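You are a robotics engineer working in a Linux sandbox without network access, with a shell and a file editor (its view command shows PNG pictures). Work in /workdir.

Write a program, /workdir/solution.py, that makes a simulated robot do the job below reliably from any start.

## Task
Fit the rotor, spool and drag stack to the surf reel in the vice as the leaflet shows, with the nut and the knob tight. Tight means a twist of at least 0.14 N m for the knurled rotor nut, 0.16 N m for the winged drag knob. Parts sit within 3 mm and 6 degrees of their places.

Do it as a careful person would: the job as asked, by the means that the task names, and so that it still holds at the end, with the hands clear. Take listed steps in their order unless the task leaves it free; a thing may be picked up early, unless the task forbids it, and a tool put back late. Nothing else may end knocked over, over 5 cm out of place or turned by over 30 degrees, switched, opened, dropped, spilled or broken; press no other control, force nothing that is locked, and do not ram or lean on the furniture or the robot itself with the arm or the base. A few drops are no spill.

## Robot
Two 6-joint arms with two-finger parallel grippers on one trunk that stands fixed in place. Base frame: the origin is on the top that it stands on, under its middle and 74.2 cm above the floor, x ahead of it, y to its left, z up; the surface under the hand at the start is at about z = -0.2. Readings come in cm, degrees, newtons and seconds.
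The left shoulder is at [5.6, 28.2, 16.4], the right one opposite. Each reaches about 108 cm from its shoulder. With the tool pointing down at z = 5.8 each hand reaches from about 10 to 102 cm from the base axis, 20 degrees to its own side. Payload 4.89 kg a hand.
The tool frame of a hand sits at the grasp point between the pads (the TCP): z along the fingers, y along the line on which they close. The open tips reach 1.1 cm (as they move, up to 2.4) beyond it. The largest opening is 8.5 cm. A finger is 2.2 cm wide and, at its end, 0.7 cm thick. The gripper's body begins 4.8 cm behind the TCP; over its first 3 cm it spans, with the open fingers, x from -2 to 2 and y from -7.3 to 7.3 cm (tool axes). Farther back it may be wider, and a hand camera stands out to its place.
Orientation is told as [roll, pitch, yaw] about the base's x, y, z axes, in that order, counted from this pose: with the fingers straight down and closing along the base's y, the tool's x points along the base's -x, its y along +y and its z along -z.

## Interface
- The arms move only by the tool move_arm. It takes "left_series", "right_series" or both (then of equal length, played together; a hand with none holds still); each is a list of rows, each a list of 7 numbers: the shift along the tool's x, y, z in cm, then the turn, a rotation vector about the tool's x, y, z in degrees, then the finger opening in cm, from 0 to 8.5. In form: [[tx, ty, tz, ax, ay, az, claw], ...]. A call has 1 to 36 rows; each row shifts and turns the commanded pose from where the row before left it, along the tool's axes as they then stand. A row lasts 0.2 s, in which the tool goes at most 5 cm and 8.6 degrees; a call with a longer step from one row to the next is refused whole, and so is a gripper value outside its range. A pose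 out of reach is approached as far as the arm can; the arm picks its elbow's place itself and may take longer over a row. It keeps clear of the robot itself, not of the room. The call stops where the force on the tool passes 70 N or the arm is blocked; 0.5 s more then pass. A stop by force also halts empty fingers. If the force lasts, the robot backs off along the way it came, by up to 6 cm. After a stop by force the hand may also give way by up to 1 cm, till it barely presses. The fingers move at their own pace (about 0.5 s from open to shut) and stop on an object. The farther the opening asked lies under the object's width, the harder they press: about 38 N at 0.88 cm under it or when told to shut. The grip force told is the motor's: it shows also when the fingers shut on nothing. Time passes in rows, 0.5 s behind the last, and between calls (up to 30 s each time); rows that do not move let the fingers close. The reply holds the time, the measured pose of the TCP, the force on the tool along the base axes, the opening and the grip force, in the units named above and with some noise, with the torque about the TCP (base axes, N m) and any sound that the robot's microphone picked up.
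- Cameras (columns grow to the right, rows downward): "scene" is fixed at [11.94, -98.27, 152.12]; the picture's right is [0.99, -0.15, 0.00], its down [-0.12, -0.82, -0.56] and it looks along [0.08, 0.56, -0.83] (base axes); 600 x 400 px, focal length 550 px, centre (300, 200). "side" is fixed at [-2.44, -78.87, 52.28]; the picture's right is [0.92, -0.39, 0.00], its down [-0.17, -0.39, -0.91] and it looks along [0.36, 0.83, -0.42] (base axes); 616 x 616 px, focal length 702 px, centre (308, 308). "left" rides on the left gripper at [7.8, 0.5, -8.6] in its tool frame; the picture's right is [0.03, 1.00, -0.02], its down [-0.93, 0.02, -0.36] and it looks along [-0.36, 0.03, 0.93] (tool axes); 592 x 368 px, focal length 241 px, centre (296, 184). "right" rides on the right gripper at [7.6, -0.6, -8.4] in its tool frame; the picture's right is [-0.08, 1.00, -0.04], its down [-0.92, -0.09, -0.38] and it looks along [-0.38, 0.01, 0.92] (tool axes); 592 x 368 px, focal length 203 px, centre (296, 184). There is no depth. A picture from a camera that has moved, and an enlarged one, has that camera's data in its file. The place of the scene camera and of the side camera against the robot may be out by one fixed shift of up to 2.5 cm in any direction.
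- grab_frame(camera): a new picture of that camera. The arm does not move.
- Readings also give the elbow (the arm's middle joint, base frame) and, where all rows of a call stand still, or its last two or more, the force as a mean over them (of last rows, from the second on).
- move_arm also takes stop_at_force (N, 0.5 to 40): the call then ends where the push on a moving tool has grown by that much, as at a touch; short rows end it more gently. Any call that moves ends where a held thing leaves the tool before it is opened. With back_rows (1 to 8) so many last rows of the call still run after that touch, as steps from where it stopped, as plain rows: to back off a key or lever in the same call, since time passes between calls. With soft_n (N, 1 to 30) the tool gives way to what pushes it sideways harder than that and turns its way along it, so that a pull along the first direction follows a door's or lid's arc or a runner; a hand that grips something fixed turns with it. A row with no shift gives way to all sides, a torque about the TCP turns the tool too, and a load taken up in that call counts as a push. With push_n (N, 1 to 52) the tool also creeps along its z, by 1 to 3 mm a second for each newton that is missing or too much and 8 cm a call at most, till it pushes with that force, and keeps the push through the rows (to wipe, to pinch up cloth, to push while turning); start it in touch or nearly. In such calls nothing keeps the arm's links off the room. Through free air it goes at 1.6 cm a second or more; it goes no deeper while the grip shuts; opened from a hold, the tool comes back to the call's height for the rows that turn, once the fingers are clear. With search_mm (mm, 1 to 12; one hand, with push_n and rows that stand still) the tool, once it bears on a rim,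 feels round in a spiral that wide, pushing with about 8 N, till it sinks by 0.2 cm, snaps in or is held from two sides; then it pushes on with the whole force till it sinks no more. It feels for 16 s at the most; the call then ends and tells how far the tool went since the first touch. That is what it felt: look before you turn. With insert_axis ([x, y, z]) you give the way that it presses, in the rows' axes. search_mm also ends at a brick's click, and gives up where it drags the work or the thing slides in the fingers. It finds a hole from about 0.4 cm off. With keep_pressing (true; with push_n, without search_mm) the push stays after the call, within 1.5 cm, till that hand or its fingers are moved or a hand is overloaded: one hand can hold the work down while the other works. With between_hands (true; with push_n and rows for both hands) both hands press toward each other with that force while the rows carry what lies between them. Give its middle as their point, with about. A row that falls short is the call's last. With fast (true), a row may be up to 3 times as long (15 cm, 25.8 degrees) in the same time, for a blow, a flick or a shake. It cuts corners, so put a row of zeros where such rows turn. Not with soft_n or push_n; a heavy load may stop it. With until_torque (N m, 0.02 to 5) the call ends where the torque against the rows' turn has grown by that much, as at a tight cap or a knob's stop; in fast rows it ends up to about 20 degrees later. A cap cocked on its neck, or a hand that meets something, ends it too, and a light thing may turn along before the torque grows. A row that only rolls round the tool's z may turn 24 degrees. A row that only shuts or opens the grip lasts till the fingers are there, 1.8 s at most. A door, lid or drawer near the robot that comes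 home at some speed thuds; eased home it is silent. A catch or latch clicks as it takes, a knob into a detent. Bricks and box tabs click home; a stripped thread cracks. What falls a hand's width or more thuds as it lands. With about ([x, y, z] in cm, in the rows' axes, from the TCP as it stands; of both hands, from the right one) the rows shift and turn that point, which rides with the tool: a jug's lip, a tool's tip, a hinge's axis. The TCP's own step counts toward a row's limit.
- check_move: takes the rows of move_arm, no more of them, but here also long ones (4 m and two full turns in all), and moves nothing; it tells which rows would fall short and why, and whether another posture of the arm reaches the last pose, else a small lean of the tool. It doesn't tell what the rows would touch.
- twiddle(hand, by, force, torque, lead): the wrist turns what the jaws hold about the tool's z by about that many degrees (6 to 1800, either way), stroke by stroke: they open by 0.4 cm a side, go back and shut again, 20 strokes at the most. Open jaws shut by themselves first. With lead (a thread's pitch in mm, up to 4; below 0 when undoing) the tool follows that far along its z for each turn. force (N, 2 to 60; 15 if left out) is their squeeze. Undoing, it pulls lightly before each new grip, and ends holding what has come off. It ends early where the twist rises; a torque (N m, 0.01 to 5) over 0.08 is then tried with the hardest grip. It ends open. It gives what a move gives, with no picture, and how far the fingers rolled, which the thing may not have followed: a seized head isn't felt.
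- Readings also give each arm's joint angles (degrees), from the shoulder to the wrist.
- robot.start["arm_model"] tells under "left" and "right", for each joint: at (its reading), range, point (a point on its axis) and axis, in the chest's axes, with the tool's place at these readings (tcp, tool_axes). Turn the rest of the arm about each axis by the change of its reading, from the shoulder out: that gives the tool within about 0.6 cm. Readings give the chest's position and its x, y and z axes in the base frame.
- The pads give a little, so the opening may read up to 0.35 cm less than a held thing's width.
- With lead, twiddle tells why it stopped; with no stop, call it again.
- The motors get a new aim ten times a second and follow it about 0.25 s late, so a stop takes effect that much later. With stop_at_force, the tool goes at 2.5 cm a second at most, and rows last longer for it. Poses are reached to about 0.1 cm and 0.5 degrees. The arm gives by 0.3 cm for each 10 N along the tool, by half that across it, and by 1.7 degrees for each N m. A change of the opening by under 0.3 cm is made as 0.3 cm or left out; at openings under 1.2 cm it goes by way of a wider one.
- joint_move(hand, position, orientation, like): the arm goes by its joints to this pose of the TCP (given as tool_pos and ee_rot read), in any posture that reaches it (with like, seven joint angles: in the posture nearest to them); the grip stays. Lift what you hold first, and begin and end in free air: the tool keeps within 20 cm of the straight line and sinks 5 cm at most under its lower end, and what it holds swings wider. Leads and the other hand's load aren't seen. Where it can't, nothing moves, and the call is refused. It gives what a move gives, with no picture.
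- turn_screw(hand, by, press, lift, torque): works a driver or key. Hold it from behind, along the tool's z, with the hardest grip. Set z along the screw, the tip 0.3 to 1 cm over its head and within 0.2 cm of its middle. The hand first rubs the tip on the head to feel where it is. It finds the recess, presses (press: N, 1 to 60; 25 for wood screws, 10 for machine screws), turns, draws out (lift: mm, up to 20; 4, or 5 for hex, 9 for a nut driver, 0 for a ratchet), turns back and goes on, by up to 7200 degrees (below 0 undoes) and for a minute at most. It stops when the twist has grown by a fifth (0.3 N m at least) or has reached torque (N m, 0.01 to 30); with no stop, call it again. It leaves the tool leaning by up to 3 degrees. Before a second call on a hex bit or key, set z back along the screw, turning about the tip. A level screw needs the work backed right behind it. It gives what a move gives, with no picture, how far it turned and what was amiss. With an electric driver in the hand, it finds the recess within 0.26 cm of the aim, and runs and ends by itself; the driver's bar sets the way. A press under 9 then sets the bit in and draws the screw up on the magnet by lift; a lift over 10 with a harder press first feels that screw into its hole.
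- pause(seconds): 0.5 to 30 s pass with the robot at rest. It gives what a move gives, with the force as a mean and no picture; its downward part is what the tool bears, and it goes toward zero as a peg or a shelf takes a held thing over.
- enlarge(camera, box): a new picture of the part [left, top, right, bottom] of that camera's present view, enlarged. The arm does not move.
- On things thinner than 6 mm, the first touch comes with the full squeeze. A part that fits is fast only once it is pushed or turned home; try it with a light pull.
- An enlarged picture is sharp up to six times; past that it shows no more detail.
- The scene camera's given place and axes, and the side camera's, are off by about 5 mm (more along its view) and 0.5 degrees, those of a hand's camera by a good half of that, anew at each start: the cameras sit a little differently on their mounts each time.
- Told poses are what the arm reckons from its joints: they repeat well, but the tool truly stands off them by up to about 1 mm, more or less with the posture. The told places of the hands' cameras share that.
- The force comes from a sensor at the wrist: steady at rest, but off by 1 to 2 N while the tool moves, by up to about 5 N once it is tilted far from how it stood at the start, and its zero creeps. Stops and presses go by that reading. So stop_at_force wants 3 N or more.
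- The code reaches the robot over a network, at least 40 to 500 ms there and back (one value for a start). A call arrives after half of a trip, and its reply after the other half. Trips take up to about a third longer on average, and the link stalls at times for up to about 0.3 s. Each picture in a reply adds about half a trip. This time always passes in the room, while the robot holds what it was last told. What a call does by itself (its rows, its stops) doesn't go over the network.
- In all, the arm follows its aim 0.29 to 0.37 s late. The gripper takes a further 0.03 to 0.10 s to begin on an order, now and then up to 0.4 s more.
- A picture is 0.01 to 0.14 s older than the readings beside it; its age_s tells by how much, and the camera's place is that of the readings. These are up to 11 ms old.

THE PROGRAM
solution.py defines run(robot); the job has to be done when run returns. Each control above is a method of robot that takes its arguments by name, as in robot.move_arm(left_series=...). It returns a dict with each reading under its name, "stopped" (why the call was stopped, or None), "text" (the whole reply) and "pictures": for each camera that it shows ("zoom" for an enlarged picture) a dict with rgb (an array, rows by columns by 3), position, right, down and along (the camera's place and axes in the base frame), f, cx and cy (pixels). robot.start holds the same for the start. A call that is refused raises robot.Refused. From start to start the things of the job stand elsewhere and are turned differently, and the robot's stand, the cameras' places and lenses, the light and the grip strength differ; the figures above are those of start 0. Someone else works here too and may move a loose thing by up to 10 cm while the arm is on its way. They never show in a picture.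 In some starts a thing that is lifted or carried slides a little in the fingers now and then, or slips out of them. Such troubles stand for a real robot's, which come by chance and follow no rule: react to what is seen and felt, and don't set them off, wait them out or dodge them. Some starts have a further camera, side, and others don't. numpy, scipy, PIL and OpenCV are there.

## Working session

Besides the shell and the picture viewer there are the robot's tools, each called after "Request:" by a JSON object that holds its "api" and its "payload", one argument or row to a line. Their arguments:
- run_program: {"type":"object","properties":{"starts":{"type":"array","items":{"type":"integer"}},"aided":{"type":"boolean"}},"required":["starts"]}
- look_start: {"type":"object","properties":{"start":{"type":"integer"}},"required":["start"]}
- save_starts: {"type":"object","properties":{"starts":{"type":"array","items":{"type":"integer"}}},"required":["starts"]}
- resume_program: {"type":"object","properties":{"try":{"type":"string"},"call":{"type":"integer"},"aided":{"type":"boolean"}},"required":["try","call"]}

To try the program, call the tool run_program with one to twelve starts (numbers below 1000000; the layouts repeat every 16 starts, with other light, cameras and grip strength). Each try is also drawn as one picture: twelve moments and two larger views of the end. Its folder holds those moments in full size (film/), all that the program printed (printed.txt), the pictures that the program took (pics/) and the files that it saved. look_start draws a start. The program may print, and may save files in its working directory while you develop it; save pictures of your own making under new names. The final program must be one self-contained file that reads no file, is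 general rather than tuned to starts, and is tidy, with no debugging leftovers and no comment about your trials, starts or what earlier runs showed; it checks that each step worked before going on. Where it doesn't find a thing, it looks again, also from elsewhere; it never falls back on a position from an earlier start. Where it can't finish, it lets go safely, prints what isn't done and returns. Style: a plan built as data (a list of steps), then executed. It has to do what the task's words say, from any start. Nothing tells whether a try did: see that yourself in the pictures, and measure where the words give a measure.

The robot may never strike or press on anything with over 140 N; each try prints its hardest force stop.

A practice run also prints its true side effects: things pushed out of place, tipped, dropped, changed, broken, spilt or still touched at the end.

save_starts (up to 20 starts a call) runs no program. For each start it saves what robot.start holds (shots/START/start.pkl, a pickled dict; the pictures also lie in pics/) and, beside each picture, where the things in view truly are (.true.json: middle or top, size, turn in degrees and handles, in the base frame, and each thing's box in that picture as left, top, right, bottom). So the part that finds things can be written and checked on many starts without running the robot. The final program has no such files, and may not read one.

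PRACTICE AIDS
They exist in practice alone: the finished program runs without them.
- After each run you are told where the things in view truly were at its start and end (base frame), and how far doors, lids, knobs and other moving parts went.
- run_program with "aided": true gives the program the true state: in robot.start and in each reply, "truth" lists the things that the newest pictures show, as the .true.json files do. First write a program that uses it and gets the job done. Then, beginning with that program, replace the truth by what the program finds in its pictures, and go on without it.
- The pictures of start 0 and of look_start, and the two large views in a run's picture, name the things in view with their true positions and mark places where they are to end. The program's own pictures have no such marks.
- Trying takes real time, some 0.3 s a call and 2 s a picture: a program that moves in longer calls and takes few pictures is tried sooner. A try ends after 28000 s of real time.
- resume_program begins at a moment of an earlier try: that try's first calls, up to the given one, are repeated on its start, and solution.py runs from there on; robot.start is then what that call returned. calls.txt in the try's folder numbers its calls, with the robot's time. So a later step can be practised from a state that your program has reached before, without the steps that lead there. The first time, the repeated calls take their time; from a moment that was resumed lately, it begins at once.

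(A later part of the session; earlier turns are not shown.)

Request:
{"api": "run_program", "payload": {
  "starts": [131,140,128,135,137,134],
  "aided": true
}}

```text
start 131: the program ran to its end; ended at 820 s after 490 calls; force stops 1, the hardest at 70 N; side effects: none; picture: runs/038_start131/film.png
truly, at the start (base frame, cm): pinion bearing middle [25.9, -11.1, 0.7], turned -91.0 degrees; roller clutch middle [40.3, -39.0, -0.1], turned -4.0 degrees; clutch hood middle [30.5, -35.4, 0.0], turned -11.0 degrees; surf reel rotor middle [15.0, -20.9, 2.0], turned 0.0 degrees; click wheel middle [47.9, 35.0, -0.5], turned 94.0 degrees; surf reel spool middle [18.8, -1.8, 1.3], turned 171.0 degrees; carbon drag disc middle [32.1, 14.3, 0.8], turned -72.0 degrees; steel drag disc middle [31.6, 20.8, 0.8], turned 86.0 degrees; carbon drag disc middle [38.5, 21.5, 0.8], turned -97.0 degrees; bronze drag disc middle [31.0, 27.6, 0.8], turned 82.0 degrees; carbon drag disc middle [39.2, 14.8, 0.8], turned 99.0 degrees; pressure plate middle [38.0, 28.2, 1.0], turned 86.0 degrees; knurled rotor nut middle [15.9, 5.3, -0.2], turned -37.0 degrees; winged drag knob middle [57.3, 24.6, 0.2], turned -77.0 degrees; leaflet middle [60.6, -8.5, 12.3], turned -80.0 degrees; white parts board middle [33.1, -19.0, -0.1], turned -91.0 degrees
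truly, at the end (base frame, cm): pinion bearing middle [25.9, -11.1, 0.7], turned -91.0 degrees; roller clutch middle [40.3, -39.0, -0.1], turned -4.0 degrees; clutch hood middle [30.5, -35.4, 0.0], turned -11.0 degrees; surf reel rotor middle [15.0, -20.9, 2.0], turned 0.0 degrees; click wheel middle [47.9, 35.0, -0.5], turned 94.0 degrees; surf reel spool middle [18.8, -1.8, 1.3], turned 171.0 degrees; carbon drag disc middle [32.1, 14.3, 0.8], turned -72.0 degrees; steel drag disc middle [59.5, 39.1, -0.8], turned 89.0 degrees; carbon drag disc middle [38.6, 21.5, 0.8], turned -97.0 degrees; bronze drag disc middle [31.1, 27.6, 0.8], turned 82.0 degrees; carbon drag disc middle [39.2, 14.8, 0.8], turned 99.0 degrees; pressure plate middle [44.4, 14.2, -0.6], turned 87.0 degrees; knurled rotor nut middle [15.9, 5.3, -0.2], turned -37.0 degrees; winged drag knob middle [57.3, 24.6, 0.2], turned -77.0 degrees; white parts board middle [32.0, 20.9, 0.1], turned -85.0 degrees; leaflet middle [60.9, -8.8, 12.3], turned -80.0 degrees

start 140: the program ran to its end; ended at 596 s after 362 calls; force stops 0; side effects: none; picture: runs/038_start140/film.png
truly, at the start (base frame, cm): pinion bearing middle [15.9, -19.6, 0.9], turned 171.0 degrees; roller clutch middle [13.5, 7.2, 0.5], turned 173.0 degrees; clutch hood middle [27.2, -17.0, 1.5], turned 130.0 degrees; surf reel rotor middle [34.0, -12.0, 3.4], turned 26.0 degrees; click wheel middle [39.5, 35.3, 0.1], turned -113.0 degrees; surf reel spool middle [22.9, -12.5, 2.7], turned -179.0 degrees; carbon drag disc middle [36.9, 18.8, 1.4], turned -112.0 degrees; steel drag disc middle [35.9, 12.1, 1.4], turned -117.0 degrees; carbon drag disc middle [31.0, 26.5, 1.4], turned -116.0 degrees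; bronze drag disc middle [30.0, 19.9, 1.4], turned 72.0 degrees; carbon drag disc middle [29.0, 13.2, 1.4], turned -118.0 degrees; pressure plate middle [38.0, 25.4, 1.6], turned 70.0 degrees; knurled rotor nut middle [23.8, 16.5, 1.2], turned 40.0 degrees; winged drag knob middle [5.6, 10.7, 0.9], turned 29.0 degrees; leaflet middle [56.5, 8.4, 13.0], turned -80.0 degrees; white parts board middle [27.3, -20.2, 0.5], turned -59.0 degrees
truly, at the end (base frame, cm): pinion bearing middle [15.9, -19.6, 0.9], turned 171.0 degrees; roller clutch middle [13.5, 7.2, 0.5], turned 173.0 degrees; clutch hood middle [27.2, -17.0, 1.5], turned 130.0 degrees; surf reel rotor middle [34.0, -12.0, 3.4], turned 26.0 degrees; click wheel middle [39.5, 35.3, 0.1], turned -113.0 degrees; surf reel spool middle [22.9, -12.5, 2.7], turned -179.0 degrees; carbon drag disc middle [36.9, 18.8, 1.4], turned -112.0 degrees; steel drag disc middle [53.0, -19.8, -0.2], turned 140.0 degrees; carbon drag disc middle [31.0, 26.5, 1.4], turned -116.0 degrees; bronze drag disc middle [30.0, 19.9, 1.4], turned 72.0 degrees; carbon drag disc middle [29.0, 13.2, 1.4], turned -118.0 degrees; pressure plate middle [24.1, -1.8, 0.0], turned -114.0 degrees; knurled rotor nut middle [23.8, 16.5, 1.2], turned 40.0 degrees; winged drag knob middle [5.6, 10.7, 0.9], turned 29.0 degrees; worn brown gear middle [44.9, -43.3, 0.5], turned -120.0 degrees; white parts board middle [27.3, -20.2, 0.5], turned -59.0 degrees

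start 128: the program ran to its end; ended at 640 s after 240 calls; force stops 0; side effects: dg clutch on the floor; picture: runs/038_start128/film.png
truly, at the start (base frame, cm): pinion bearing middle [23.6, -10.8, 0.4], turned -33.0 degrees; roller clutch middle [33.2, -3.6, 0.0], turned -152.0 degrees; clutch hood middle [37.7, -36.6, 0.1], turned -1.0 degrees; surf reel rotor middle [39.2, -17.2, 2.9], turned 160.0 degrees; click wheel middle [43.8, 10.5, -0.4], turned 13.0 degrees; surf reel spool middle [25.3, -20.1, 2.2], turned -43.0 degrees; carbon drag disc middle [29.8, 13.8, 0.9], turned -92.0 degrees; steel drag disc middle [28.2, 20.2, 0.9], turned 109.0 degrees; carbon drag disc middle [35.1, 21.8, 0.9], turned -87.0 degrees; bronze drag disc middle [26.7, 26.8, 0.9], turned 98.0 degrees; carbon drag disc middle [36.6, 15.3, 0.9], turned 118.0 degrees; pressure plate middle [33.6, 28.4, 1.1], turned -63.0 degrees; knurled rotor nut middle [26.6, -4.6, -0.1], turned 18.0 degrees; winged drag knob middle [36.9, 38.9, 0.3], turned -111.0 degrees; leaflet middle [60.1, 1.0, 12.4], turned -81.0 degrees; white parts board middle [31.6, -20.3, 0.0], turned -85.0 degrees
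truly, at the end (base frame, cm): pinion bearing middle [28.8, -0.4, 8.2], turned 124.0 degrees; roller clutch middle [-77.3, -29.6, -74.0], turned -157.0 degrees; clutch hood middle [37.7, -36.6, 0.1], turned -1.0 degrees; surf reel rotor middle [39.2, -17.2, 2.9], turned 160.0 degrees; click wheel middle [43.8, 10.5, -0.4], turned 13.0 degrees; surf reel spool middle [25.3, -20.1, 2.2], turned -43.0 degrees; carbon drag disc middle [29.8, 13.8, 0.9], turned -92.0 degrees; steel drag disc middle [28.2, 20.2, 0.9], turned 109.0 degrees; carbon drag disc middle [35.1, 21.8, 0.9], turned -87.0 degrees; bronze drag disc middle [26.7, 26.8, 0.9], turned 98.0 degrees; carbon drag disc middle [36.6, 15.3, 0.9], turned 118.0 degrees; pressure plate middle [33.6, 28.4, 1.1], turned -63.0 degrees; knurled rotor nut middle [26.6, -4.6, -0.1], turned 18.0 degrees; winged drag knob middle [36.9, 38.9, 0.3], turned -111.0 degrees

start 135: the program ran to its end; ended at 300 s after 153 calls; force stops 3, the hardest at 106 N; side effects: none; picture: runs/038_start135/film.png
truly, at the start (base frame, cm): pinion bearing middle [17.1, -9.9, 1.0], turned -104.0 degrees; roller clutch middle [22.8, -27.7, 1.0], turned 163.0 degrees; clutch hood middle [21.9, -23.3, 1.1], turned 68.0 degrees; surf reel rotor middle [34.6, -18.5, 2.8], turned 36.0 degrees; click wheel middle [10.8, 1.8, -0.2], turned 41.0 degrees; surf reel spool middle [22.8, -16.2, 2.3], turned 134.0 degrees; carbon drag disc middle [38.1, 12.9, 1.0], turned 103.0 degrees; steel drag disc middle [29.1, 25.0, 1.0], turned 89.0 degrees; carbon drag disc middle [31.3, 11.7, 1.0], turned 88.0 degrees; bronze drag disc middle [37.0, 19.5, 1.0], turned -54.0 degrees; carbon drag disc middle [30.2, 18.4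, 1.0], turned 120.0 degrees; pressure plate middle [36.0, 26.0, 1.3], turned -90.0 degrees; knurled rotor nut middle [23.4, 9.2, 0.9], turned 84.0 degrees; winged drag knob middle [3.1, 10.4, 0.5], turned 166.0 degrees; leaflet middle [55.1, -2.3, 12.6], turned -82.0 degrees; white parts board middle [30.5, 18.4, 0.3], turned -81.0 degrees
truly, at the end (base frame, cm): pinion bearing middle [25.1, -4.5, 8.4], turned 20.0 degrees; roller clutch middle [25.1, -4.4, 9.6], turned 172.0 degrees; clutch hood middle [30.1, -18.3, 2.0], turned 10.0 degrees; surf reel rotor middle [34.7, -18.5, 2.8], turned 36.0 degrees; click wheel middle [10.8, 1.8, -0.2], turned 41.0 degrees; surf reel spool middle [22.8, -16.2, 2.3], turned 134.0 degrees; carbon drag disc middle [38.1, 12.9, 1.0], turned 103.0 degrees; steel drag disc middle [29.1, 25.0, 1.0], turned 89.0 degrees; carbon drag disc middle [31.3, 11.7, 1.0], turned 88.0 degrees; bronze drag disc middle [37.0, 19.5, 1.0], turned -54.0 degrees; carbon drag disc middle [30.2, 18.4, 1.0], turned 120.0 degrees; pressure plate middle [36.0, 26.0, 1.3], turned -90.0 degrees; knurled rotor nut middle [23.4, 9.2, 0.9], turned 84.0 degrees; winged drag knob middle [3.1, 10.4, 0.5], turned 166.0 degrees; white parts board middle [22.6, -19.2, 0.2], turned -103.0 degrees; leaflet middle [55.1, -2.3, 12.6], turned -82.0 degrees

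start 137: the program ran to its end; ended at 1898 s after 844 calls; force stops 0; side effects: none; picture: runs/038_start137/film.png
truly, at the start (base frame, cm): pinion bearing middle [28.2, 18.9, 0.7], turned -105.0 degrees; roller clutch middle [28.4, 37.2, -0.1], turned -178.0 degrees; clutch hood middle [14.5, 11.6, 0.0], turned 117.0 degrees; surf reel rotor middle [39.0, 5.2, 2.8], turned -175.0 degrees; click wheel middle [39.2, 43.1, -0.5], turned -90.0 degrees; surf reel spool middle [44.0, -3.3, 1.3], turned 157.0 degrees; carbon drag disc middle [40.2, 49.5, 0.8], turned -94.0 degrees; steel drag disc middle [47.0, 47.8, 0.8], turned 71.0 degrees; carbon drag disc middle [41.7, 56.0, 0.8], turned -97.0 degrees; bronze drag disc middle [48.6, 54.3, 0.8], turned 91.0 degrees; carbon drag disc middle [43.4, 62.4, 0.8], turned -99.0 degrees; pressure plate middle [50.2, 60.8, 1.0], turned 78.0 degrees; knurled rotor nut middle [16.0, 32.1, -0.2], turned -101.0 degrees; winged drag knob middle [12.7, 62.9, 0.2], turned -177.0 degrees; white parts board middle [42.1, 55.9, 0.1], turned -104.0 degrees; white parts board middle [33.2, 9.4, -0.1], turned -105.0 degrees
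truly, at the end (base frame, cm): pinion bearing middle [34.8, 34.0, 8.1], turned 54.0 degrees; roller clutch middle [34.8, 34.0, 9.3], turned 157.0 degrees; clutch hood middle [34.8, 34.0, 9.0], turned 127.0 degrees; surf reel rotor middle [35.5, 33.9, 11.3], turned -99.0 degrees; click wheel middle [34.8, 34.0, 12.3], turned -92.0 degrees; surf reel spool middle [21.7, 25.8, 2.1], turned 1.0 degrees; carbon drag disc middle [40.2, 49.5, 0.8], turned -94.0 degrees; steel drag disc middle [47.0, 47.8, 0.8], turned 71.0 degrees; carbon drag disc middle [41.7, 56.0, 0.8], turned -97.0 degrees; bronze drag disc middle [48.6, 54.3, 0.8], turned 91.0 degrees; carbon drag disc middle [43.4, 62.4, 0.8], turned -99.0 degrees; pressure plate middle [50.2, 60.8, 1.0], turned 78.0 degrees; knurled rotor nut middle [34.8, 34.0, 11.2], turned 37.0 degrees; winged drag knob middle [12.7, 62.9, 0.2], turned -177.0 degrees

start 134: the program ran to its end; ended at 255 s after 136 calls; force stops 3, the hardest at 99 N; side effects: none; picture: runs/038_start134/film.png
truly, at the start (base frame, cm): pinion bearing middle [26.6, -20.2, 1.3], turned -73.0 degrees; roller clutch middle [15.0, -27.5, 0.5], turned 71.0 degrees; clutch hood middle [24.3, -2.1, 0.6], turned -133.0 degrees; surf reel rotor middle [39.8, -13.4, 3.4], turned 110.0 degrees; click wheel middle [35.4, 8.0, 0.1], turned 60.0 degrees; surf reel spool middle [48.1, -23.3, 2.3], turned 41.0 degrees; carbon drag disc middle [24.3, 13.2, 1.4], turned -103.0 degrees; steel drag disc middle [30.6, 20.6, 1.4], turned -66.0 degrees; carbon drag disc middle [23.6, 20.0, 1.4], turned -83.0 degrees; bronze drag disc middle [31.2, 14.0, 1.4], turned -87.0 degrees; carbon drag disc middle [23.0, 26.6, 1.4],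 turned -73.0 degrees; pressure plate middle [30.0, 27.3, 1.6], turned 112.0 degrees; knurled rotor nut middle [25.1, 33.0, 0.4], turned 167.0 degrees; winged drag knob middle [8.9, 20.3, 0.8], turned -143.0 degrees; leaflet middle [57.3, 7.2, 12.9], turned -83.0 degrees; white parts board middle [35.9, -25.6, 0.5], turned -73.0 degrees
truly, at the end (base frame, cm): pinion bearing middle [29.0, -2.3, 8.8], turned 63.0 degrees; roller clutch middle [17.8, -22.6, 0.5], turned 71.0 degrees; clutch hood middle [24.3, -2.1, 0.6], turned -133.0 degrees; surf reel rotor middle [39.8, -13.4, 3.4], turned 110.0 degrees; surf reel spool middle [48.1, -23.3, 2.3], turned 41.0 degrees; carbon drag disc middle [24.3, 13.2, 1.4], turned -103.0 degrees; steel drag disc middle [30.6, 20.6, 1.4], turned -66.0 degrees; carbon drag disc middle [23.6, 20.0, 1.4], turned -83.0 degrees; bronze drag disc middle [31.2, 14.0, 1.4], turned -87.0 degrees; carbon drag disc middle [23.0, 26.6, 1.4], turned -73.0 degrees; pressure plate middle [30.0, 27.3, 1.6], turned 112.0 degrees; knurled rotor nut middle [25.1, 33.0, 0.4], turned 167.0 degrees; winged drag knob middle [8.9, 20.3, 0.8], turned -143.0 degrees; white parts board middle [35.9, -25.6, 0.5], turned -73.0 degrees; red scrap tray middle [27.4, -49.0, 0.8], turned -71.0 degrees; white parts board middle [24.0, 20.0, 0.6], turned -85.0 degrees
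```

```bash
cd /workdir && ls && cat build.sh && wc -l src/*.py && grep PINCH runs/038_start131/printed.txt runs/038_start140/printed.txt | cut -c1-200
```

```text
base.py
build.sh
cal0.py
carve.npy
dbg.py
e1.py
e2.py
e3.py
e4.py
ed.py
insp.pkl
kin0.py
lg.py
lib.py
m.png
meas1.py
meas2.py
meas3.py
meas4.py
mkres.py
mont.py
mv.py
off.py
old
ortho.py
ov.sh
pics
pr.py
prof.py
reels.pkl
runs
shots
sm.py
solution.py
src
st.py
start0
sv.py
t1.py
t10.py
t11.py
t12.py
t13.py
t14.py
t15.py
t16.py
t17.py
t18.py
t19.py
t2.py
t20.py
t21.py
t22.py
t23.py
t24.py
t25.py
t26.py
t27.py
t28.py
t29.py
t3.py
t30.py
t31.py
t32.py
t33.py
t34.py
t35.py
t36.py
t37.py
t38.py
t39.py
t4.py
t40.py
t41.py
t42.py
t43.py
t44.py
t5.py
t6.py
t7.py
t8.py
t9.py
tab.py
tab2.py
tru.py
tune.py
tune2.py
v1.py
v2.py
x10.py
x11.py
x12.py
x13.py
x14.py
x15.py
x16.py
x5.py
x6.py
x7.py
x8.py
x9.py
x_am4.py
x_common.py
x_resume.py
x_trace.py
#!/bin/bash
cd /workdir; cat src/*.py > lib.py; cat lib.py "$@" > solution.py
   112 src/a_geometry.py
    77 src/b1_shapes.py
   307 src/b2_parts.py
   325 src/c_vision.py
   148 src/d_bench.py
   217 src/e_arm.py
   165 src/f_pilot.py
   662 src/g_job.py
    96 src/h_plan.py
  2109 total
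runs/038_start131/printed.txt:PINCH press 6 1.0 20 FAIL a part slipped out of the fingers
runs/038_start131/printed.txt:PINCH press 6 1.0 30 FAIL a part slipped out of the fingers
runs/038_start131/printed.txt:PINCH press 6 1.0 42 FAIL a part slipped out of the fingers
runs/038_start131/printed.txt:PINCH press 6 0.7 20 FAIL 3.15 0.12 [ 1.3 -0.2  5.9]
runs/038_start131/printed.txt:PINCH press 6 0.7 30 FAIL a part slipped out of the fingers
runs/038_start131/printed.txt:PINCH press 6 0.7 42 FAIL 3.09 0.12 [-1.8 -1.2  6.5]
runs/038_start131/printed.txt:PINCH press 12 1.0 20 FAIL a part slipped out of the fingers
runs/038_start131/printed.txt:PINCH press 12 1.0 30 FAIL a part slipped out of the fingers
runs/038_start131/printed.txt:PINCH press 12 1.0 42 ok 3.23 0.1 [-1.9  1.7 11.5]
runs/038_start131/printed.txt:PINCH press 12 0.7 20 FAIL 3.13 0.29 [-0.6 -0.9  3.4]
runs/038_start131/printed.txt:PINCH press 12 0.7 30 FAIL a part slipped out of the fingers
runs/038_start131/printed.txt:PINCH press 12 0.7 42 FAIL a part slipped out of the fingers
runs/038_start131/printed.txt:PINCH steel 6 1.0 20 FAIL a part slipped out of the fingers
runs/038_start131/printed.txt:PINCH steel 6 1.0 30 FAIL a part slipped out of the fingers
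runs/038_start131/printed.txt:PINCH steel 6 1.0 42 FAIL a part slipped out of the fingers
runs/038_start131/printed.txt:PINCH steel 6 0.7 20 FAIL a part slipped out of the fingers
runs/038_start131/printed.txt:PINCH steel 6 0.7 30 FAIL 3.04 0.12 [-1.9  0.3  7. ]
runs/038_start131/printed.txt:PINCH steel 6 0.7 42 FAIL a part slipped out of the fingers
runs/038_start131/printed.txt:PINCH steel 12 1.0 20 ok 3.19 0.14 [ 0.1 -2.3 10.3]
runs/038_start131/printed.txt:PINCH steel 12 1.0 30 FAIL a part slipped out of the fingers
runs/038_start131/printed.txt:PINCH steel 12 1.0 42 ok 3.23 0.11 [-3.5  0.7 13.1]
runs/038_start131/printed.txt:PINCH steel 12 0.7 20 FAIL a part slipped out of the fingers
runs/038_start131/printed.txt:PINCH steel 12 0.7 30 FAIL 2.96 0.12 [-1.6 -2.2 11.6]
runs/038_start131/printed.txt:PINCH steel 12 0.7 42 FAIL a part slipped out of the fingers
runs/038_start140/printed.txt:PINCH press 6 1.0 20 ok 3.23 0.11 [-1.3  0.   8.2]
runs/038_start140/printed.txt:PINCH press 6 1.0 30 ok 3.2 0.15 [-0.5 -0.4  5.2]
runs/038_start140/printed.txt:PINCH press 6 1.0 42 FAIL 2.99 -0.04 [0.  0.3 5. ]
runs/038_start140/printed.txt:PINCH steel 6 1.0 20 ok 3.2 0.13 [-0.6 -1.5  6.1]
runs/038_start140/printed.txt:PINCH steel 6 1.0 30 FAIL 3.09 0.15 [-0.7 -2.6  5. ]
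runs/038_start140/printed.txt:PINCH steel 6 1.0 42 ok 3.23 0.11 [-0.9 -0.2  5.8]
runs/038_start140/printed.txt:PINCH steel 6 0.7 20 FAIL a part slipped out of the fingers
runs/038_start140/printed.txt:PINCH steel 6 0.7 30 FAIL 2.99 0.11 [ 0.2 -0.7  7.3]
runs/038_start140/printed.txt:PINCH steel 6 0.7 42 FAIL a part slipped out of the fingers
runs/038_start140/printed.txt:PINCH steel 12 1.0 20 FAIL a part slipped out of the fingers
runs/038_start140/printed.txt:PINCH steel 12 1.0 30 ok 3.2 0.14 [-0.9 -1.1 11.8]
runs/038_start140/printed.txt:PINCH steel 12 1.0 42 FAIL 3.03 0.14 [-0.6 -1.4 13.2]
runs/038_start140/printed.txt:PINCH steel 12 0.7 20 FAIL a part slipped out of the fingers
runs/038_start140/printed.txt:PINCH steel 12 0.7 30 FAIL a part slipped out of the fingers
runs/038_start140/printed.txt:PINCH steel 12 0.7 42 FAIL a part slipped out of the fingers
```

```bash
cd /workdir && cat x15.py x16.py x_trace.py; cat pr.py mv.py
```

```text
# experiment: the first try at each part ends with it toppled somewhere
_bring = Job.bring; _done = set()
def _topple(job, step, found, failed):
    part = step.part
    if part in _done or part not in DROP: return _bring(job, step, found, failed)
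    _done.add(part); b = job.bench
    rng = np.random.default_rng(int(abs(found.pose[0, 3]) * 1e4))
    g0 = Job.grasps
    Job.grasps = lambda s, *a: [replace(g, cost=g.grip.demerit + (40 + np.degrees(np.arcsin(g.local[2, 0]))) / 10) for g in g0(s, *a) if type(g.grip) is not Dab and g.opening > g.grip.width + .7]
    try: grasp, pose = job.choose_grasp(step, found, [])
    finally: Job.grasps = g0
    try:
        job.approach(part, pose, grasp); job.take(part, pose, grasp); job.lift(grasp.arm, pose)
        arm = grasp.arm; o = job.pilot.surroundings(arm); t0 = np.degrees(np.arcsin(grasp.local[2, 0]))
        over = part in (PLATE, KNOB) or (part in (CLUTCH, HOOD, SPOOL) and rng.random() < .6)
        tilt = 100 if over else min(t0 + 90, 100); h = 11 if tilt > 90 else 7 if tilt > 66 else part.radius + 1.3
        for _ in range(3000):
            tool = hand_down(np.r_[place(b.reel)[:2] + rng.uniform(-1, 1, 2) * [18, 28], b.height + h + 1], rng.uniform(0, 360)) @ turn(Y * tilt)
            if job.pilot.room(arm, tool, hand_boxes(8.5), o, low=True) > 2.3 and job.pilot.room(arm, tool @ shift(-Z * 8), hand_boxes(8.5), o, low=True) > 2.3 and gap_between(balls(carry(tool, Z * 2) - Z * h, part.radius), o) > 1: break
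        job.pilot.travel(arm, job.pilot.standoff(arm, tool, Z, 5)); arm.glide(tool, 1.5); arm.release(8.5)
        arm.glide(shift(Z * 6) @ tool)
        print("TOPPLED", part.name, round(tilt - t0), place(tool).round(1))
    except Trouble as e:
        print("TOPPLE FAILED", e)
        if grasp.arm.load: job.let_go()
    return False
Job.bring = _topple
DROP = (BEARING, CLUTCH, HOOD, NUT, CLICK, SPOOL, PLATE, KNOB)
# experiment: pinch variants on flat parts
def _pinches(job):
    b = job.bench
    for part in (PLATE, STEEL):
        step = [s for s in PLAN0 if isinstance(s, Fit) and s.part is part][0]
        found = job.find(part, [part], place(b.reel)); grasp, pose = job.choose_grasp(step, found, [])
        job.approach(part, pose, grasp); job.take(part, pose, grasp); job.lift(grasp.arm, pose)
        grasp.swing = 0; arm = grasp.arm
        spot = job.turn_over(arm, grasp)
        for push, ahead, tilt in itertools.product((6, 12), (1.0, .7), (20, 30, 42)):
            found = job.inspect([arm], [part], spot)
            if not found: print("gone"); break
            pose = found.pose; spot = place(pose)
            Pinch.tool = lambda s, yaw, t, floor: hand_down(Z * s.low, yaw) @ turn(Y * tilt) @ shift([ahead, 0, -finger_reach(s.width)]) @ np.eye(4) if t == 30 else None
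            grasp = job.best_grasp(arm, step, part, shift(Z * (1 - ahead) * .6) @ pose, balls([], 0), [])
            try:
                job.approach(part, shift(Z * (1 - ahead) * .6) @ pose, grasp)
                job.bear_down(arm, push); z0 = arm.tool[2, 3]
                arm.claw = 3.0; arm.bear([arm.tool] * 3, push); z1 = arm.tool[2, 3]; F = arm.force
                low = arm.tool
                arm.glide(shift(Z * .4) @ low, .4); arm.glide(shift(Z * 6) @ low, 2); w = arm.opening
                arm.glide(shift(Z * .3) @ low, 2); arm.release(4.3)
                print("PINCH", part.name[:5], push, ahead, tilt, "ok" if w > 3.15 else "FAIL", w, round(z1 - z0, 2), F)
            except Trouble as e:
                print("PINCH", part.name[:5], push, ahead, tilt, "FAIL", e)
            job.back_out(arm)
        b.expect(part, spot); b.bare &= norm(b.chart.places(grid(*map(np.arange, b.chart.shape))) - spot[:2]) > 2
PLAN0 = PLAN; _run0 = run
def run(robot):
    global PLAN, refine
    if any(norm(np.subtract(robot.start["left_tool_pos"], p)) < .15 for p in PINCH_STARTS):
        PLAN = PLAN[:3] + [Do("exp", _pinches)]
        _i0 = Job.__init__
        Job.__init__ = lambda self, robot, parts: _i0(self, robot, [s.part for s in PLAN0 if isinstance(s, Fit)])
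        _ap = Job.approach; _rf = refine
        def ap(*a):
            global refine
            refine = lambda part, pose, *a: (pose, 1.0)
            try: _ap(*a)
            finally: refine = _rf
        Job.approach = ap
    _run0(robot)
PINCH_STARTS = [[50.61, 24.19, 34.96], [48.41, 28.2, 41.63]]


# ---- development tracing
import pickle, time, traceback
LOG = []; np.set_printoptions(suppress=True, linewidth=200)
def _trace(self, tag, part, pose, pictures, **values):
    rd = self.pilot.arm.readings
    truth = [t for t in rd.get("truth", []) if part is not None and t["name"] == part.name] if pictures else []
    if pose is not None and truth:
        truth = [min(truth, key=lambda t: norm(place(pose) - t["centre"]))]
    if tag in ("twist", "stroke"):
        values["true"] = [(t["yaw"], t["foot_top_z"][0]) for t in rd.get("truth", []) if ("nut" in t["name"] or "knob" in t["name"]) and t["centre"][2] > 10]
    if tag == "gripped": values["g"] = rd[self.pilot.arm.side + "_grasp_force"]
    f = lambda v: np.round(v, 2) if isinstance(v, (float, np.ndarray, np.floating)) else v
    print(f"  [{len(LOG)} c{CALLS[0]} t{rd['clock']:.0f}] {tag}", *(f"{k}={f(v)}" for k, v in values.items() if k[0] != "_"),
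          *([f"at {place(pose).round(2)} tilt {tilt_of(pose):.1f} yaw {heading(pose[:3, 0]):.1f}"] if pose is not None and pictures and tag != "grasp" else []),
          *([f"TRUE {t['centre'][:2]} {t['foot_top_z'][0]} tilt {t['tilt']} yaw {t['yaw']}" for t in truth] if tag != "grasp" else []), flush=True)
    LOG.append(dict(tag=tag, part=part and part.name, pose=pose, values=values, truth=truth, pictures=[_pack(p) for p in pictures]))
def _pack(p):
    return {k: getattr(p, k) for k in ("tool", "opening", "rgb", "size", "f", "centre", "told")} | {"corr": p.camera.correction, "mask": np.packbits(p.unhidden)}
Job.trace = _trace
CALLS = [0]; MOVES = []; SEEN = []
_call = Arm.call
def _counted(self, control, **arguments):
    CALLS[0] += 1
    reply = _call(self, control, **arguments)
    for line in reply["text"].split("\n"):
        if any(w in line for w in ("sound", "heard", "thud", "out of reach", "search")): print("     NOTE", CALLS[0], line[:170])
    MOVES.append((CALLS[0], self.side, control, {k: v for k, v in arguments.items() if "series" not in k}, self.tool, reply["text"]))
    for t in reply.get("truth", []): SEEN.append((CALLS[0], t)) if control in ("enlarge", "grab_frame") or reply.get("stopped") else 0
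    if reply.get("stopped") and not any(k in arguments for k in ("stop_at_force", "until_torque")): print("     STOP", CALLS[0], reply["stopped"][:70], place(self.tool))
    return reply
Arm.call = _counted
_init = Job.__init__
JOBS = []
def _new(self, *a):
    _init(self, *a); JOBS.append(self)
Job.__init__ = _new
_run = run
def run(robot):
    t = time.time()
    try:
        _run(robot)
    except Exception:
        traceback.print_exc(file=__import__("sys").stdout)
    finally:
        j = JOBS[0]
        pickle.dump(dict(log=LOG, moves=MOVES, seen=SEEN, reel=j.bench.reel, height=j.bench.height, tips={a.side: v for a, v in j.tips.items()}, walls=j.bench.walls,
                         survey=[_pack(p) for p in j.bench.pictures], start=robot.start), open("log.pkl", "wb"))
        print(f"real {time.time() - t:.0f} s, cpu {time.process_time():.0f} s" + "\n" * 1 + " " * 4000)
import sys,re,glob
# compact view of printed.txt: python pr.py RUN [from-word [to-word]]
f=(glob.glob(f'runs/{sys.argv[1]}/printed.txt')+glob.glob(f'runs/{sys.argv[1]}*/printed.txt'))[0]
T=open(f).read()
if len(sys.argv)>2: T=T[T.index(sys.argv[2]):]
if len(sys.argv)>3: T=T[:T.index(sys.argv[3])]
last=None
for l in T.split('\n'):
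    l=re.sub(' +',' ',l).strip()
    if not l: continue
    m=re.match(r'\[(\d+) c(\d+) t\d+\] (\w+) ?(.*)',l)
    if not m: print('\n'+l[:170],end='');last=None;continue
    i,c,tag,r=m.groups()
    if tag in('twist','stroke'):
        print((f' |{tag}@{c}' if last!=tag else '')+' '+re.search(r'M=(\S+)',r)[1]+'!'*('True' in r),end='')
    else:
        if tag!='released': r=r.split(' at [')[0]
        print(f' |{i}:{tag}@{c}',r.replace('support=','s').replace('colour=','c'),end='')
    last=tag
print()
from off import *
# python mv.py RUN a b : compact moves
L=pickle.load(open(glob.glob(f'runs/{sys.argv[1]}/log.pkl')[0],'rb'))
for m in L['moves']:
    if int(sys.argv[2])<=m[0]<=int(sys.argv[3]) and m[2] not in('enlarge','grab_frame'):
        T=m[5].split('\n');g=lambda k:[l.split(': ')[1] for l in T if l.startswith(m[1]+k)][0]
        print(m[0],m[1][0],m[2][:4],m[3] or '',place(m[4]),m[4][:3,2],'F',g('_force'),'M',g('_moment'),'w',g('_grip_w'),'J',g('_joint'),*[l[:150] for l in T if not l.startswith(('left_','right_','clock','chest','stops so','left joints','right joints'))])
```

```bash
cd /workdir && sed -n 1,340p src/g_job.py
```

```text
# ---------------------------------------------------------------- the work

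ATTEMPTS = 10        # how often a part is gone for
HOPELESS = 30.0      # the cost at which a grasp is not worth trying
FINGER_PLAY = 1.0    # by how much the fingers open wider than a part
DEEPEST = -6.95      # how far down the shaft the fingertips get before the palm meets its tip
TILTS = (-40, -32, -20, -10, 0, 10, 20, 30, 40, 50, 58)
LAYING_TILTS = (-47, 66)
SURVEY_ROUNDS = (((36, 26), (36, 8), (18, 8), (18, 26)), ((27, 17), (44, 12), (27, 0)))   # ahead, to the arm's own side
GAUGE_VIEWS = ((-90, 14, 8), (-90, -22, 7), (-30, 0, 7), (30, 0, 15), (90, -22, 7), (90, 14, 8))   # yaw, tilt, distance


@dataclass
class Find:
    merit: float
    part: Part
    pose: np.ndarray
    pictures: list


@dataclass
class Grasp:
    cost: float
    arm: Arm
    grip: Grip
    local: np.ndarray   # the tool's pose in the part's frame
    opening: float
    swing: float = None   # for a part that has to be laid down again: by how much the hand then tilts back


def righting_swing(part, local, tilt):
    """The change of the hand's tilt that brings a toppled part nearer to upright, or 0 if there is none."""
    swing = -np.sign(tilt) * part.swing
    gain = tilt_of(part.stance) - tilt_of(local @ turn(Y * swing) @ inverse(local) @ part.stance)
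    return swing if gain > 80 and LAYING_TILTS[0] <= tilt + swing <= LAYING_TILTS[1] else 0


class Job:
    """The skills from which the steps of the plan are made."""

    def __init__(self, robot, parts):
        self.bench = Bench(parts)
        self.pilot = Pilot(robot, self.bench)
        self.tips = {}                          # the reel's frame as each arm has measured it
        self.yaws = dict.fromkeys(parts, 0.0)   # how each fitted part is turned against the reel

    # -------- looking round

    def survey(self):
        for spots in SURVEY_ROUNDS:
            for arm, (x, y) in itertools.product(self.pilot.arms, spots):
                self.bench.pictures += self.pilot.look_down(x, -y * arm.linkage.inward, [arm])
            if self.bench.pictures and self.bench.find_reel():
                self.bench.map_surroundings()
                return
        raise Trouble("the reel is not to be seen")

    def gauge(self, arm):
        """Measures the shaft from several sides, and with it how the camera truly sits on the hand."""
        tip, views = place(self.bench.reel), []
        for yaw, tilt, distance in GAUGE_VIEWS:
            tool = hand_down(tip, heading(tip - arm.linkage.shoulder) + yaw) @ turn(Y * tilt) @ shift(-Z * distance)
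            if self.pilot.can_stand(arm, tool):
                self.pilot.travel(arm, tool)
                views.append(arm.look_at(tip - Z * 5, 4.6))
        if len(views) >= 4 and (tip := arm.camera.calibrate(views, tip)) is not None:
            self.tips[arm] = shift(tip)
        self.trace("gauge", SHAFT, self.tips.get(arm), views, x=np.r_[place(arm.camera.correction), rotvec_of(arm.camera.correction)], good=float(arm in self.tips))

    def measure_reel(self):
        for arm in 2 * self.pilot.arms[::-1]:
            if arm not in self.tips:
                self.gauge(arm)
            if arm in self.tips:
                self.bench.reel[:3, 3] = place(self.tips[arm])
        if not self.tips:
            raise Trouble("the shaft could not be measured")
        self.bench.fix_reel(place(self.bench.reel))
        for tip in self.tips.values():
            tip[:3, :3] = self.bench.reel[:3, :3]

    def bother(self, arm, spot):
        """How unhandy it is for an arm to work at this spot."""
        return abs(norm((spot[:2] - arm.linkage.shoulder[:2])) - 45) / 40 + 0.25 * (arm is not self.pilot.arm)

    def arms_for(self, spot):
        return sorted(self.tips, key=lambda arm: self.bother(arm, spot))

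    def overlooks(self):
        return carry(self.bench.reel, grid([-14, 2, 16], [-28, -9, 9, 28], [0]).reshape(-1, 3))[:, :2]

    def look_down(self, spot, arms=None):
        pictures = self.pilot.look_down(*spot[:2], arms or self.arms_for(spot))
        for picture in pictures:
            self.bench.note(picture)
        return pictures

    def look_for_changes(self, part, before):
        """Takes a picture of the survey again. Whatever is new in it may be the part."""
        for after in self.look_down(place(before.pose), [arm for arm in self.pilot.arms if arm.camera is before.camera])[1:]:
            self.bench.add_sightings(part, novelties(before, after, self.bench.height + BOARD))
            self.trace("changes", None, None, [after], n=novelties(before, after, self.bench.height + BOARD).round(1).tolist())

    def peer_at(self, spot):
        """Looks from the side at a place that the reel hides from above."""
        for arm in self.arms_for(spot):
            with contextlib.suppress(Trouble):
                self.bench.note(self.pilot.close_up(arm, spot, 3, []).levelled(spot, 7))
                return

    def take_stock(self):
        """Picks out the parts in the pictures, and looks at what is least well seen while any is missing."""
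        bench = self.bench
        for picture in bench.pictures:
            bench.note(picture)
        spots = list(self.overlooks())
        while spots and not bench.all_sighted():
            distances = cdist(spots, [place(picture.pose)[:2] for picture in bench.pictures]).min(1)
            if distances.max() < 14:
                break
            bench.pictures += self.look_down(spots.pop(distances.argmax()))
        bench.map_surroundings()

    # -------- finding a part

    def recognise(self, part, spot, pictures):
        """The part as the pictures show it near this spot, or None."""
        pose, support = hunt(part, spot, 1.2, pictures)
        if support < 0.75:
            pose, support = max((pose, support), hunt(part, spot, 3.2, pictures), key=lambda fit: fit[1])
        colour = np.mean([likeness(part, pose, picture) for picture in pictures])
        if part.on_its_side:
            pose = min((pose @ part.stance @ turn(Z * roll) @ inverse(part.stance) for roll in range(360)), key=tilt_of)
        self.trace("inspect", part, pose, pictures, support=support, colour=colour, foot=pose[2, 3] - self.bench.height, stance=tilt_of(part.stance))
        rests = -0.4 < pose[2, 3] - self.bench.height < 2.2 and tilt_of(pose) < 50
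        if not rests or support < 0.6 + 0.08 * part.toppled or support * colour < part.recognised_at:
            return None
        if part.radius * np.radians(tilt_of(pose)) < 0.2:
            pose = shift(part.middle(pose) - Z * part.height / 2) @ turn(Z * heading(pose[:3, 0]))
            pose[2, 3] = min(pose[2, 3], self.bench.height + 2 * BOARD)
        return Find(support * colour ** 0.3 - tilt_of(pose) / 500, part, pose, pictures)

    def inspect(self, arms, guises, spot, shunned=()):
        """Looks closely at a spot, with the first of the arms that can. Returns the best find of a part's guises, or None."""
        for arm in arms:
            with contextlib.suppress(Trouble):
                pictures = self.pilot.close_ups(arm, spot + Z * guises[0].height / 2, guises[0].radius, shunned)
                finds = [self.recognise(part, spot, pictures) for part in guises]
                return max(filter(None, finds), key=lambda find: find.merit, default=None)
        return None

    def inspect_again(self, arms, guises, found):
        """Takes a better look at a find. A part on its side is viewed from its ends, which tell which way round it lies."""
        broadside = [(found.pose @ turn(X * slant))[:3, :3] @ -Z for slant in range(-45, 46, 15) if found.part.on_its_side]
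        return self.inspect(arms, guises, place(found.pose), broadside)

    def spots_to_try(self, part, last_seen):
        """Where the part may be: first by the pictures at hand, then by new ones, the nearest to its last place first."""
        yield from self.bench.leads(part, 0.45)[:4]
        for before in sorted(self.bench.pictures[1::2], key=lambda picture: norm(place(picture.pose) - last_seen)):
            self.look_for_changes(part, before)
            yield from self.bench.leads(part, 0.4)[:2]
        for spot in sorted(self.overlooks(), key=lambda spot: norm(spot - last_seen[:2])):
            self.look_down(spot)
            yield from self.bench.leads(part, 0.4)[:2]
        for spot in carry(self.bench.reel, grid([-3, 1, 5], [-3, 3], [-SHAFT_HEIGHT]).reshape(-1, 3)):
            self.peer_at(spot)
            yield from [lead for lead in self.bench.leads(part, 0.2) if norm(lead - spot) < 7][:1]
        yield from self.bench.leads(part, 0.15)[:6]

    def find(self, part, guises, last_seen):
        """The part in one of its guises, or None."""
        tried = []
        for spot in self.spots_to_try(part, last_seen):
            self.bench.forget(spot, 1.6, [part])
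            if sum(norm(spot - other) < 1.6 for other in tried) < 2:
                tried.append(spot)
                found = self.inspect(self.arms_for(spot), guises, spot)
                if found and (found.part.toppled or norm((place(found.pose) - spot)[:2]) > 1.2):
                    found = self.inspect_again(self.arms_for(spot), guises, found)
                if found:
                    return found
        return None

    # -------- taking it

    def clutter(self, part, pose, pictures):
        """Low things next to the part on which a fingertip might land: edges that stand up, or what covers the bench."""
        chart = Chart(place(pose) - part.radius - 2, place(pose) + part.radius + 2, 0.04)
        top = self.bench.ground_under(part, pose) + BOARD
        found = np.ones(chart.shape, bool)
        for picture in pictures:
            flat = picture.from_above(cv2.GaussianBlur(picture.colours, (0, 0), 1), chart, top - 0.1)
            sharp = norm(cv2.Laplacian(cv2.GaussianBlur(np.log(flat + 20), (0, 0), 1), -1)) > 0.025
            sharp, bare = ndimage.binary_dilation(sharp, iterations=2), is_bare(cv2.blur(flat, (5, 5)))
            brink = np.all([ndimage.binary_dilation(ndimage.binary_erosion(side, iterations=12, border_value=1), iterations=26)
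                            for side in (bare, ~bare)], axis=0)
            found &= ndimage.binary_erosion(picture.from_above(picture.unhidden, chart, top), iterations=8)
            found &= sharp | ~bare if top < self.bench.height + BOARD + 0.5 else sharp & ~brink
        places = chart.places(4 * np.argwhere(found[::4, ::4]))
        places = places[norm(places - part.middle(pose)[:2]) > part.radius + 0.4]
        return balls(np.c_[places, np.full(len(places), top)], 0)

    def grasps(self, arm, part, pose, failed):
        """All ways to lay hold of the part, rated without regard to what is round it."""
        floor = self.bench.ground_under(part, pose) + 0.15 - pose[2, 3]
        for grip in part.grips + part.dabs:
            plays = [0] if isinstance(grip, Dab) else [FINGER_PLAY, FINGER_PLAY / 2]
            for yaw, tilt, play in itertools.product(grip.yaws, TILTS, plays):
                if (local := grip.tool(yaw, tilt, floor)) is not None:
                    changes = [inverse(old) @ pose @ local for old in failed]
                    repeats = sum(min(abs(change[1, 1]), change[2, 2]) > 0.85 and norm(place(change)) < 3 for change in changes)
                    effort = norm(rotvec_of(inverse(arm.tool) @ pose @ local)) / 1500
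                    cost = grip.demerit + 0.6 * (FINGER_PLAY - play) + effort + 3 * repeats
                    grasp = Grasp(cost + max(tilt / 45, -tilt / 15), arm, grip, local, grip.width + play)
                    upward = (inverse(local) @ part.stance)[:3, 2]
                    if not part.toppled or (upward[0] > 0 and upward[2] < 0.05 and play):
                        yield grasp
                    if part.toppled:
                        swing = righting_swing(part, local, tilt) if play else 0
                        yield replace(grasp, cost=cost + 3 if swing else grasp.cost + 5, swing=swing)

    def best_grasp(self, arm, step, part, pose, clutter, failed):
        obstacles, ground = self.pilot.surroundings(arm, place(pose)), self.bench.ground_under(part, pose)
        best = Grasp(HOPELESS, arm, None, None, 0)
        for grasp in sorted(self.grasps(arm, part, pose, failed), key=lambda grasp: grasp.cost):
            if grasp.cost >= best.cost:
                break
            tool = pose @ grasp.local
            stations = [tool @ shift(-Z * 8)]
            if step.yaw is not None:
                stations += [self.on_shaft(arm, height, step.yaw) @ grasp.local for height in (3, step.seat)]
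            if any(arm.linkage.posture(station, spare=5) is None for station in stations):
                continue
            swept = hand_boxes(grasp.opening)
            swept[:, 2, 0] -= 8
            lowest = carry(tool, corners_of(swept))[..., 2].min(1) - ground
            room = min(self.pilot.room(arm, tool, swept, obstacles, low=True), lowest[4:].min(),
                       self.pilot.room(arm, stations[0], hand_boxes(grasp.opening), obstacles, low=True))
            in_the_way = np.sum(np.clip(1 - gaps_to_boxes(swept[:2], tool, clutter) / 0.6, 0, 1))
            grasp.cost += crowding(room) + min(in_the_way / 25, 1.5) + 10 * max(0.05 - lowest[:2].min(), 0)
            if part.toppled and grasp.swing is None:
                grasp.cost += 2 * self.sidelong_way(arm, step, inverse(part.stance) @ grasp.local, grasp.opening)[0]
            best = min(best, grasp, key=lambda grasp: grasp.cost)
        return best

    def choose_grasp(self, step, found, failed):
        """The best grasp of either arm. If it is the other arm's, that one takes its own look at the part if it can."""
        part, pose = found.part, found.pose
        clutter = self.clutter(part, pose, found.pictures)
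        grasp = min((self.best_grasp(arm, step, part, pose, clutter, failed) for arm in self.tips),
                    key=lambda grasp: grasp.cost + self.bother(grasp.arm, place(pose)))
        if grasp.arm is not self.pilot.arm and (again := self.inspect_again([grasp.arm], [part], found)):
            pose = again.pose
            grasp = self.best_grasp(grasp.arm, step, part, pose, clutter, failed)
        if grasp.cost >= HOPELESS:
            raise Trouble(f"neither hand can get at the {part.name}")
        self.trace("grasp", part, pose, found.pictures, cost=grasp.cost, side=grasp.arm.side, tilt=angle_between(-Z, grasp.local[:3, 2]), swing=grasp.swing, kind=type(grasp.grip).__name__, _clutter=clutter, _local=grasp.local)
        return grasp, pose

    def back_out(self, arm):
        arm.glide(self.pilot.standoff(arm, arm.tool, -arm.tool[:3, 2], 3), 2)

    def approach(self, part, pose, grasp):
        """Brings the fingers slowly into place, with a last look at the part on the way."""
        arm, tool = grasp.arm, pose @ grasp.local
        hover = tool @ shift(-Z * (part.height - grasp.grip.low + 0.9))
        arm.claw = grasp.opening
        self.pilot.travel(arm, self.pilot.standoff(arm, hover, -tool[:3, 2], 5))
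        try:
            if arm.feel(hover, TOUCH, 0.45):
                raise Trouble(f"the hand met something on its way to the {part.name}")
            arm.settle(hover)
            picture = arm.look_at(part.middle(pose), 1.15 * part.radius + 0.8)
            picture.mask(self.pilot.surroundings(arm, place(pose)), part.middle(pose))
            now, support = refine(part, pose, [picture], near(pose, [0.04] * 3 + [0.5] * 3, pose))
            self.trace("hover", part, now, [picture], support=support, colour=likeness(part, now, picture), d=place(now) - place(pose))
            if support < 0.3 and picture.shows(picture.project(carry(pose @ part.stance, part.edges[0].points))).mean() > 0.2:
                raise Lost(f"the {part.name} has been moved")
            arm.feel(tool, TOUCH, 0.3)
            if norm(place(arm.tool) - place(tool)) > 0.25:
                raise Trouble(f"the fingers met something beside the {part.name}")
        except Trouble:
            self.back_out(arm)
            raise

    def bear_down(self, arm, force):
        arm.feel(shift(-Z * 0.8) @ arm.tool, TOUCH, 0.1)
        arm.bear([arm.tool] * 6, force)

    def take(self, part, pose, grasp):
        arm, grip = grasp.arm, grasp.grip
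        if isinstance(grip, Pinch):
            self.bear_down(arm, 6)
            arm.claw = grip.width - 0.28
            arm.bear([arm.tool] * 3, 6)
        else:
            arm.grip(0)
        self.trace("gripped", part, pose, [], w=arm.opening, F=arm.force)
        if abs(arm.opening - grip.width) > 0.35 or arm.squeeze < 3:
            arm.grip(max(arm.opening + 0.4, grasp.opening))
            self.back_out(arm)
            raise Trouble(f"the fingers did not shut squarely on the {part.name}")
        arm.load = part, inverse(arm.tool) @ pose
        self.bench.forget(part.middle(pose), part.radius + 0.7)

    def lift(self, arm, pose):
        on_a_peg = pose[2, 3] > self.bench.height + 1.6 * BOARD
        arm.glide(shift((1.2 if on_a_peg else 0.4) * pose[:3, 2]) @ arm.tool, 0.4)
        self.back_out(arm)

    def drag_clear(self, arm, part, pose):
        """Drags the part under the fingertips to where there is more room round it. Returns that spot."""
        obstacles = self.pilot.surroundings(arm, place(pose))
        column = moved(shift(place(pose)), rod(Z * 0.5, Z * 10, 0.5))

        def demerit(way):
            steps = [shift(way * share) for share in (0.25, 0.5, 0.75, 1)]
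            scraping = min(min(gap_between(moved(step @ pose, part.body), obstacles),
                               self.pilot.room(arm, step @ arm.tool, arm.boxes(), obstacles, low=True)) for step in steps)
            elbow_room = gap_between(swollen(moved(steps[-1], column), part.radius), obstacles)
            return 10 * max(0.3 - scraping, 0) - elbow_room + 2 * self.bench.covered(place(pose) + way, part.radius)

        way, start = min(4 * level(np.arange(0, 360, 15)), key=demerit), place(arm.tool)
        self.bear_down(arm, 4)
        arm.bear(arm.line(shift(way) @ arm.tool, 0.3), 4, stop_at_force=10)
        self.trace("dragged", part, None, [], way=way, went=place(arm.tool) - start, F=arm.force)
        spot = place(pose) + place(arm.tool) - start
        self.back_out(arm)
        return spot

    def check_load(self, arm):
        """Sees how the part lies in the fingers now. Returns how far it is off from where it was thought to be."""
        part, held = arm.load
        if min(abs(arm.opening - grip.width) for grip in part.grips) > 0.5:
            raise Lost(f"the {part.name} slipped out of the fingers")
        pose = arm.tool @ held
        picture = arm.look_at(part.middle(pose), 1.15 * part.radius + 0.9)
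        pinch = arm.tool @ shift(Z * (finger_reach(arm.opening) - 0.5))
        now, support = refine(part, pose, [picture], near(pose, [0.03, 0.02, 0.02, 1, 1, 1], pinch))
```

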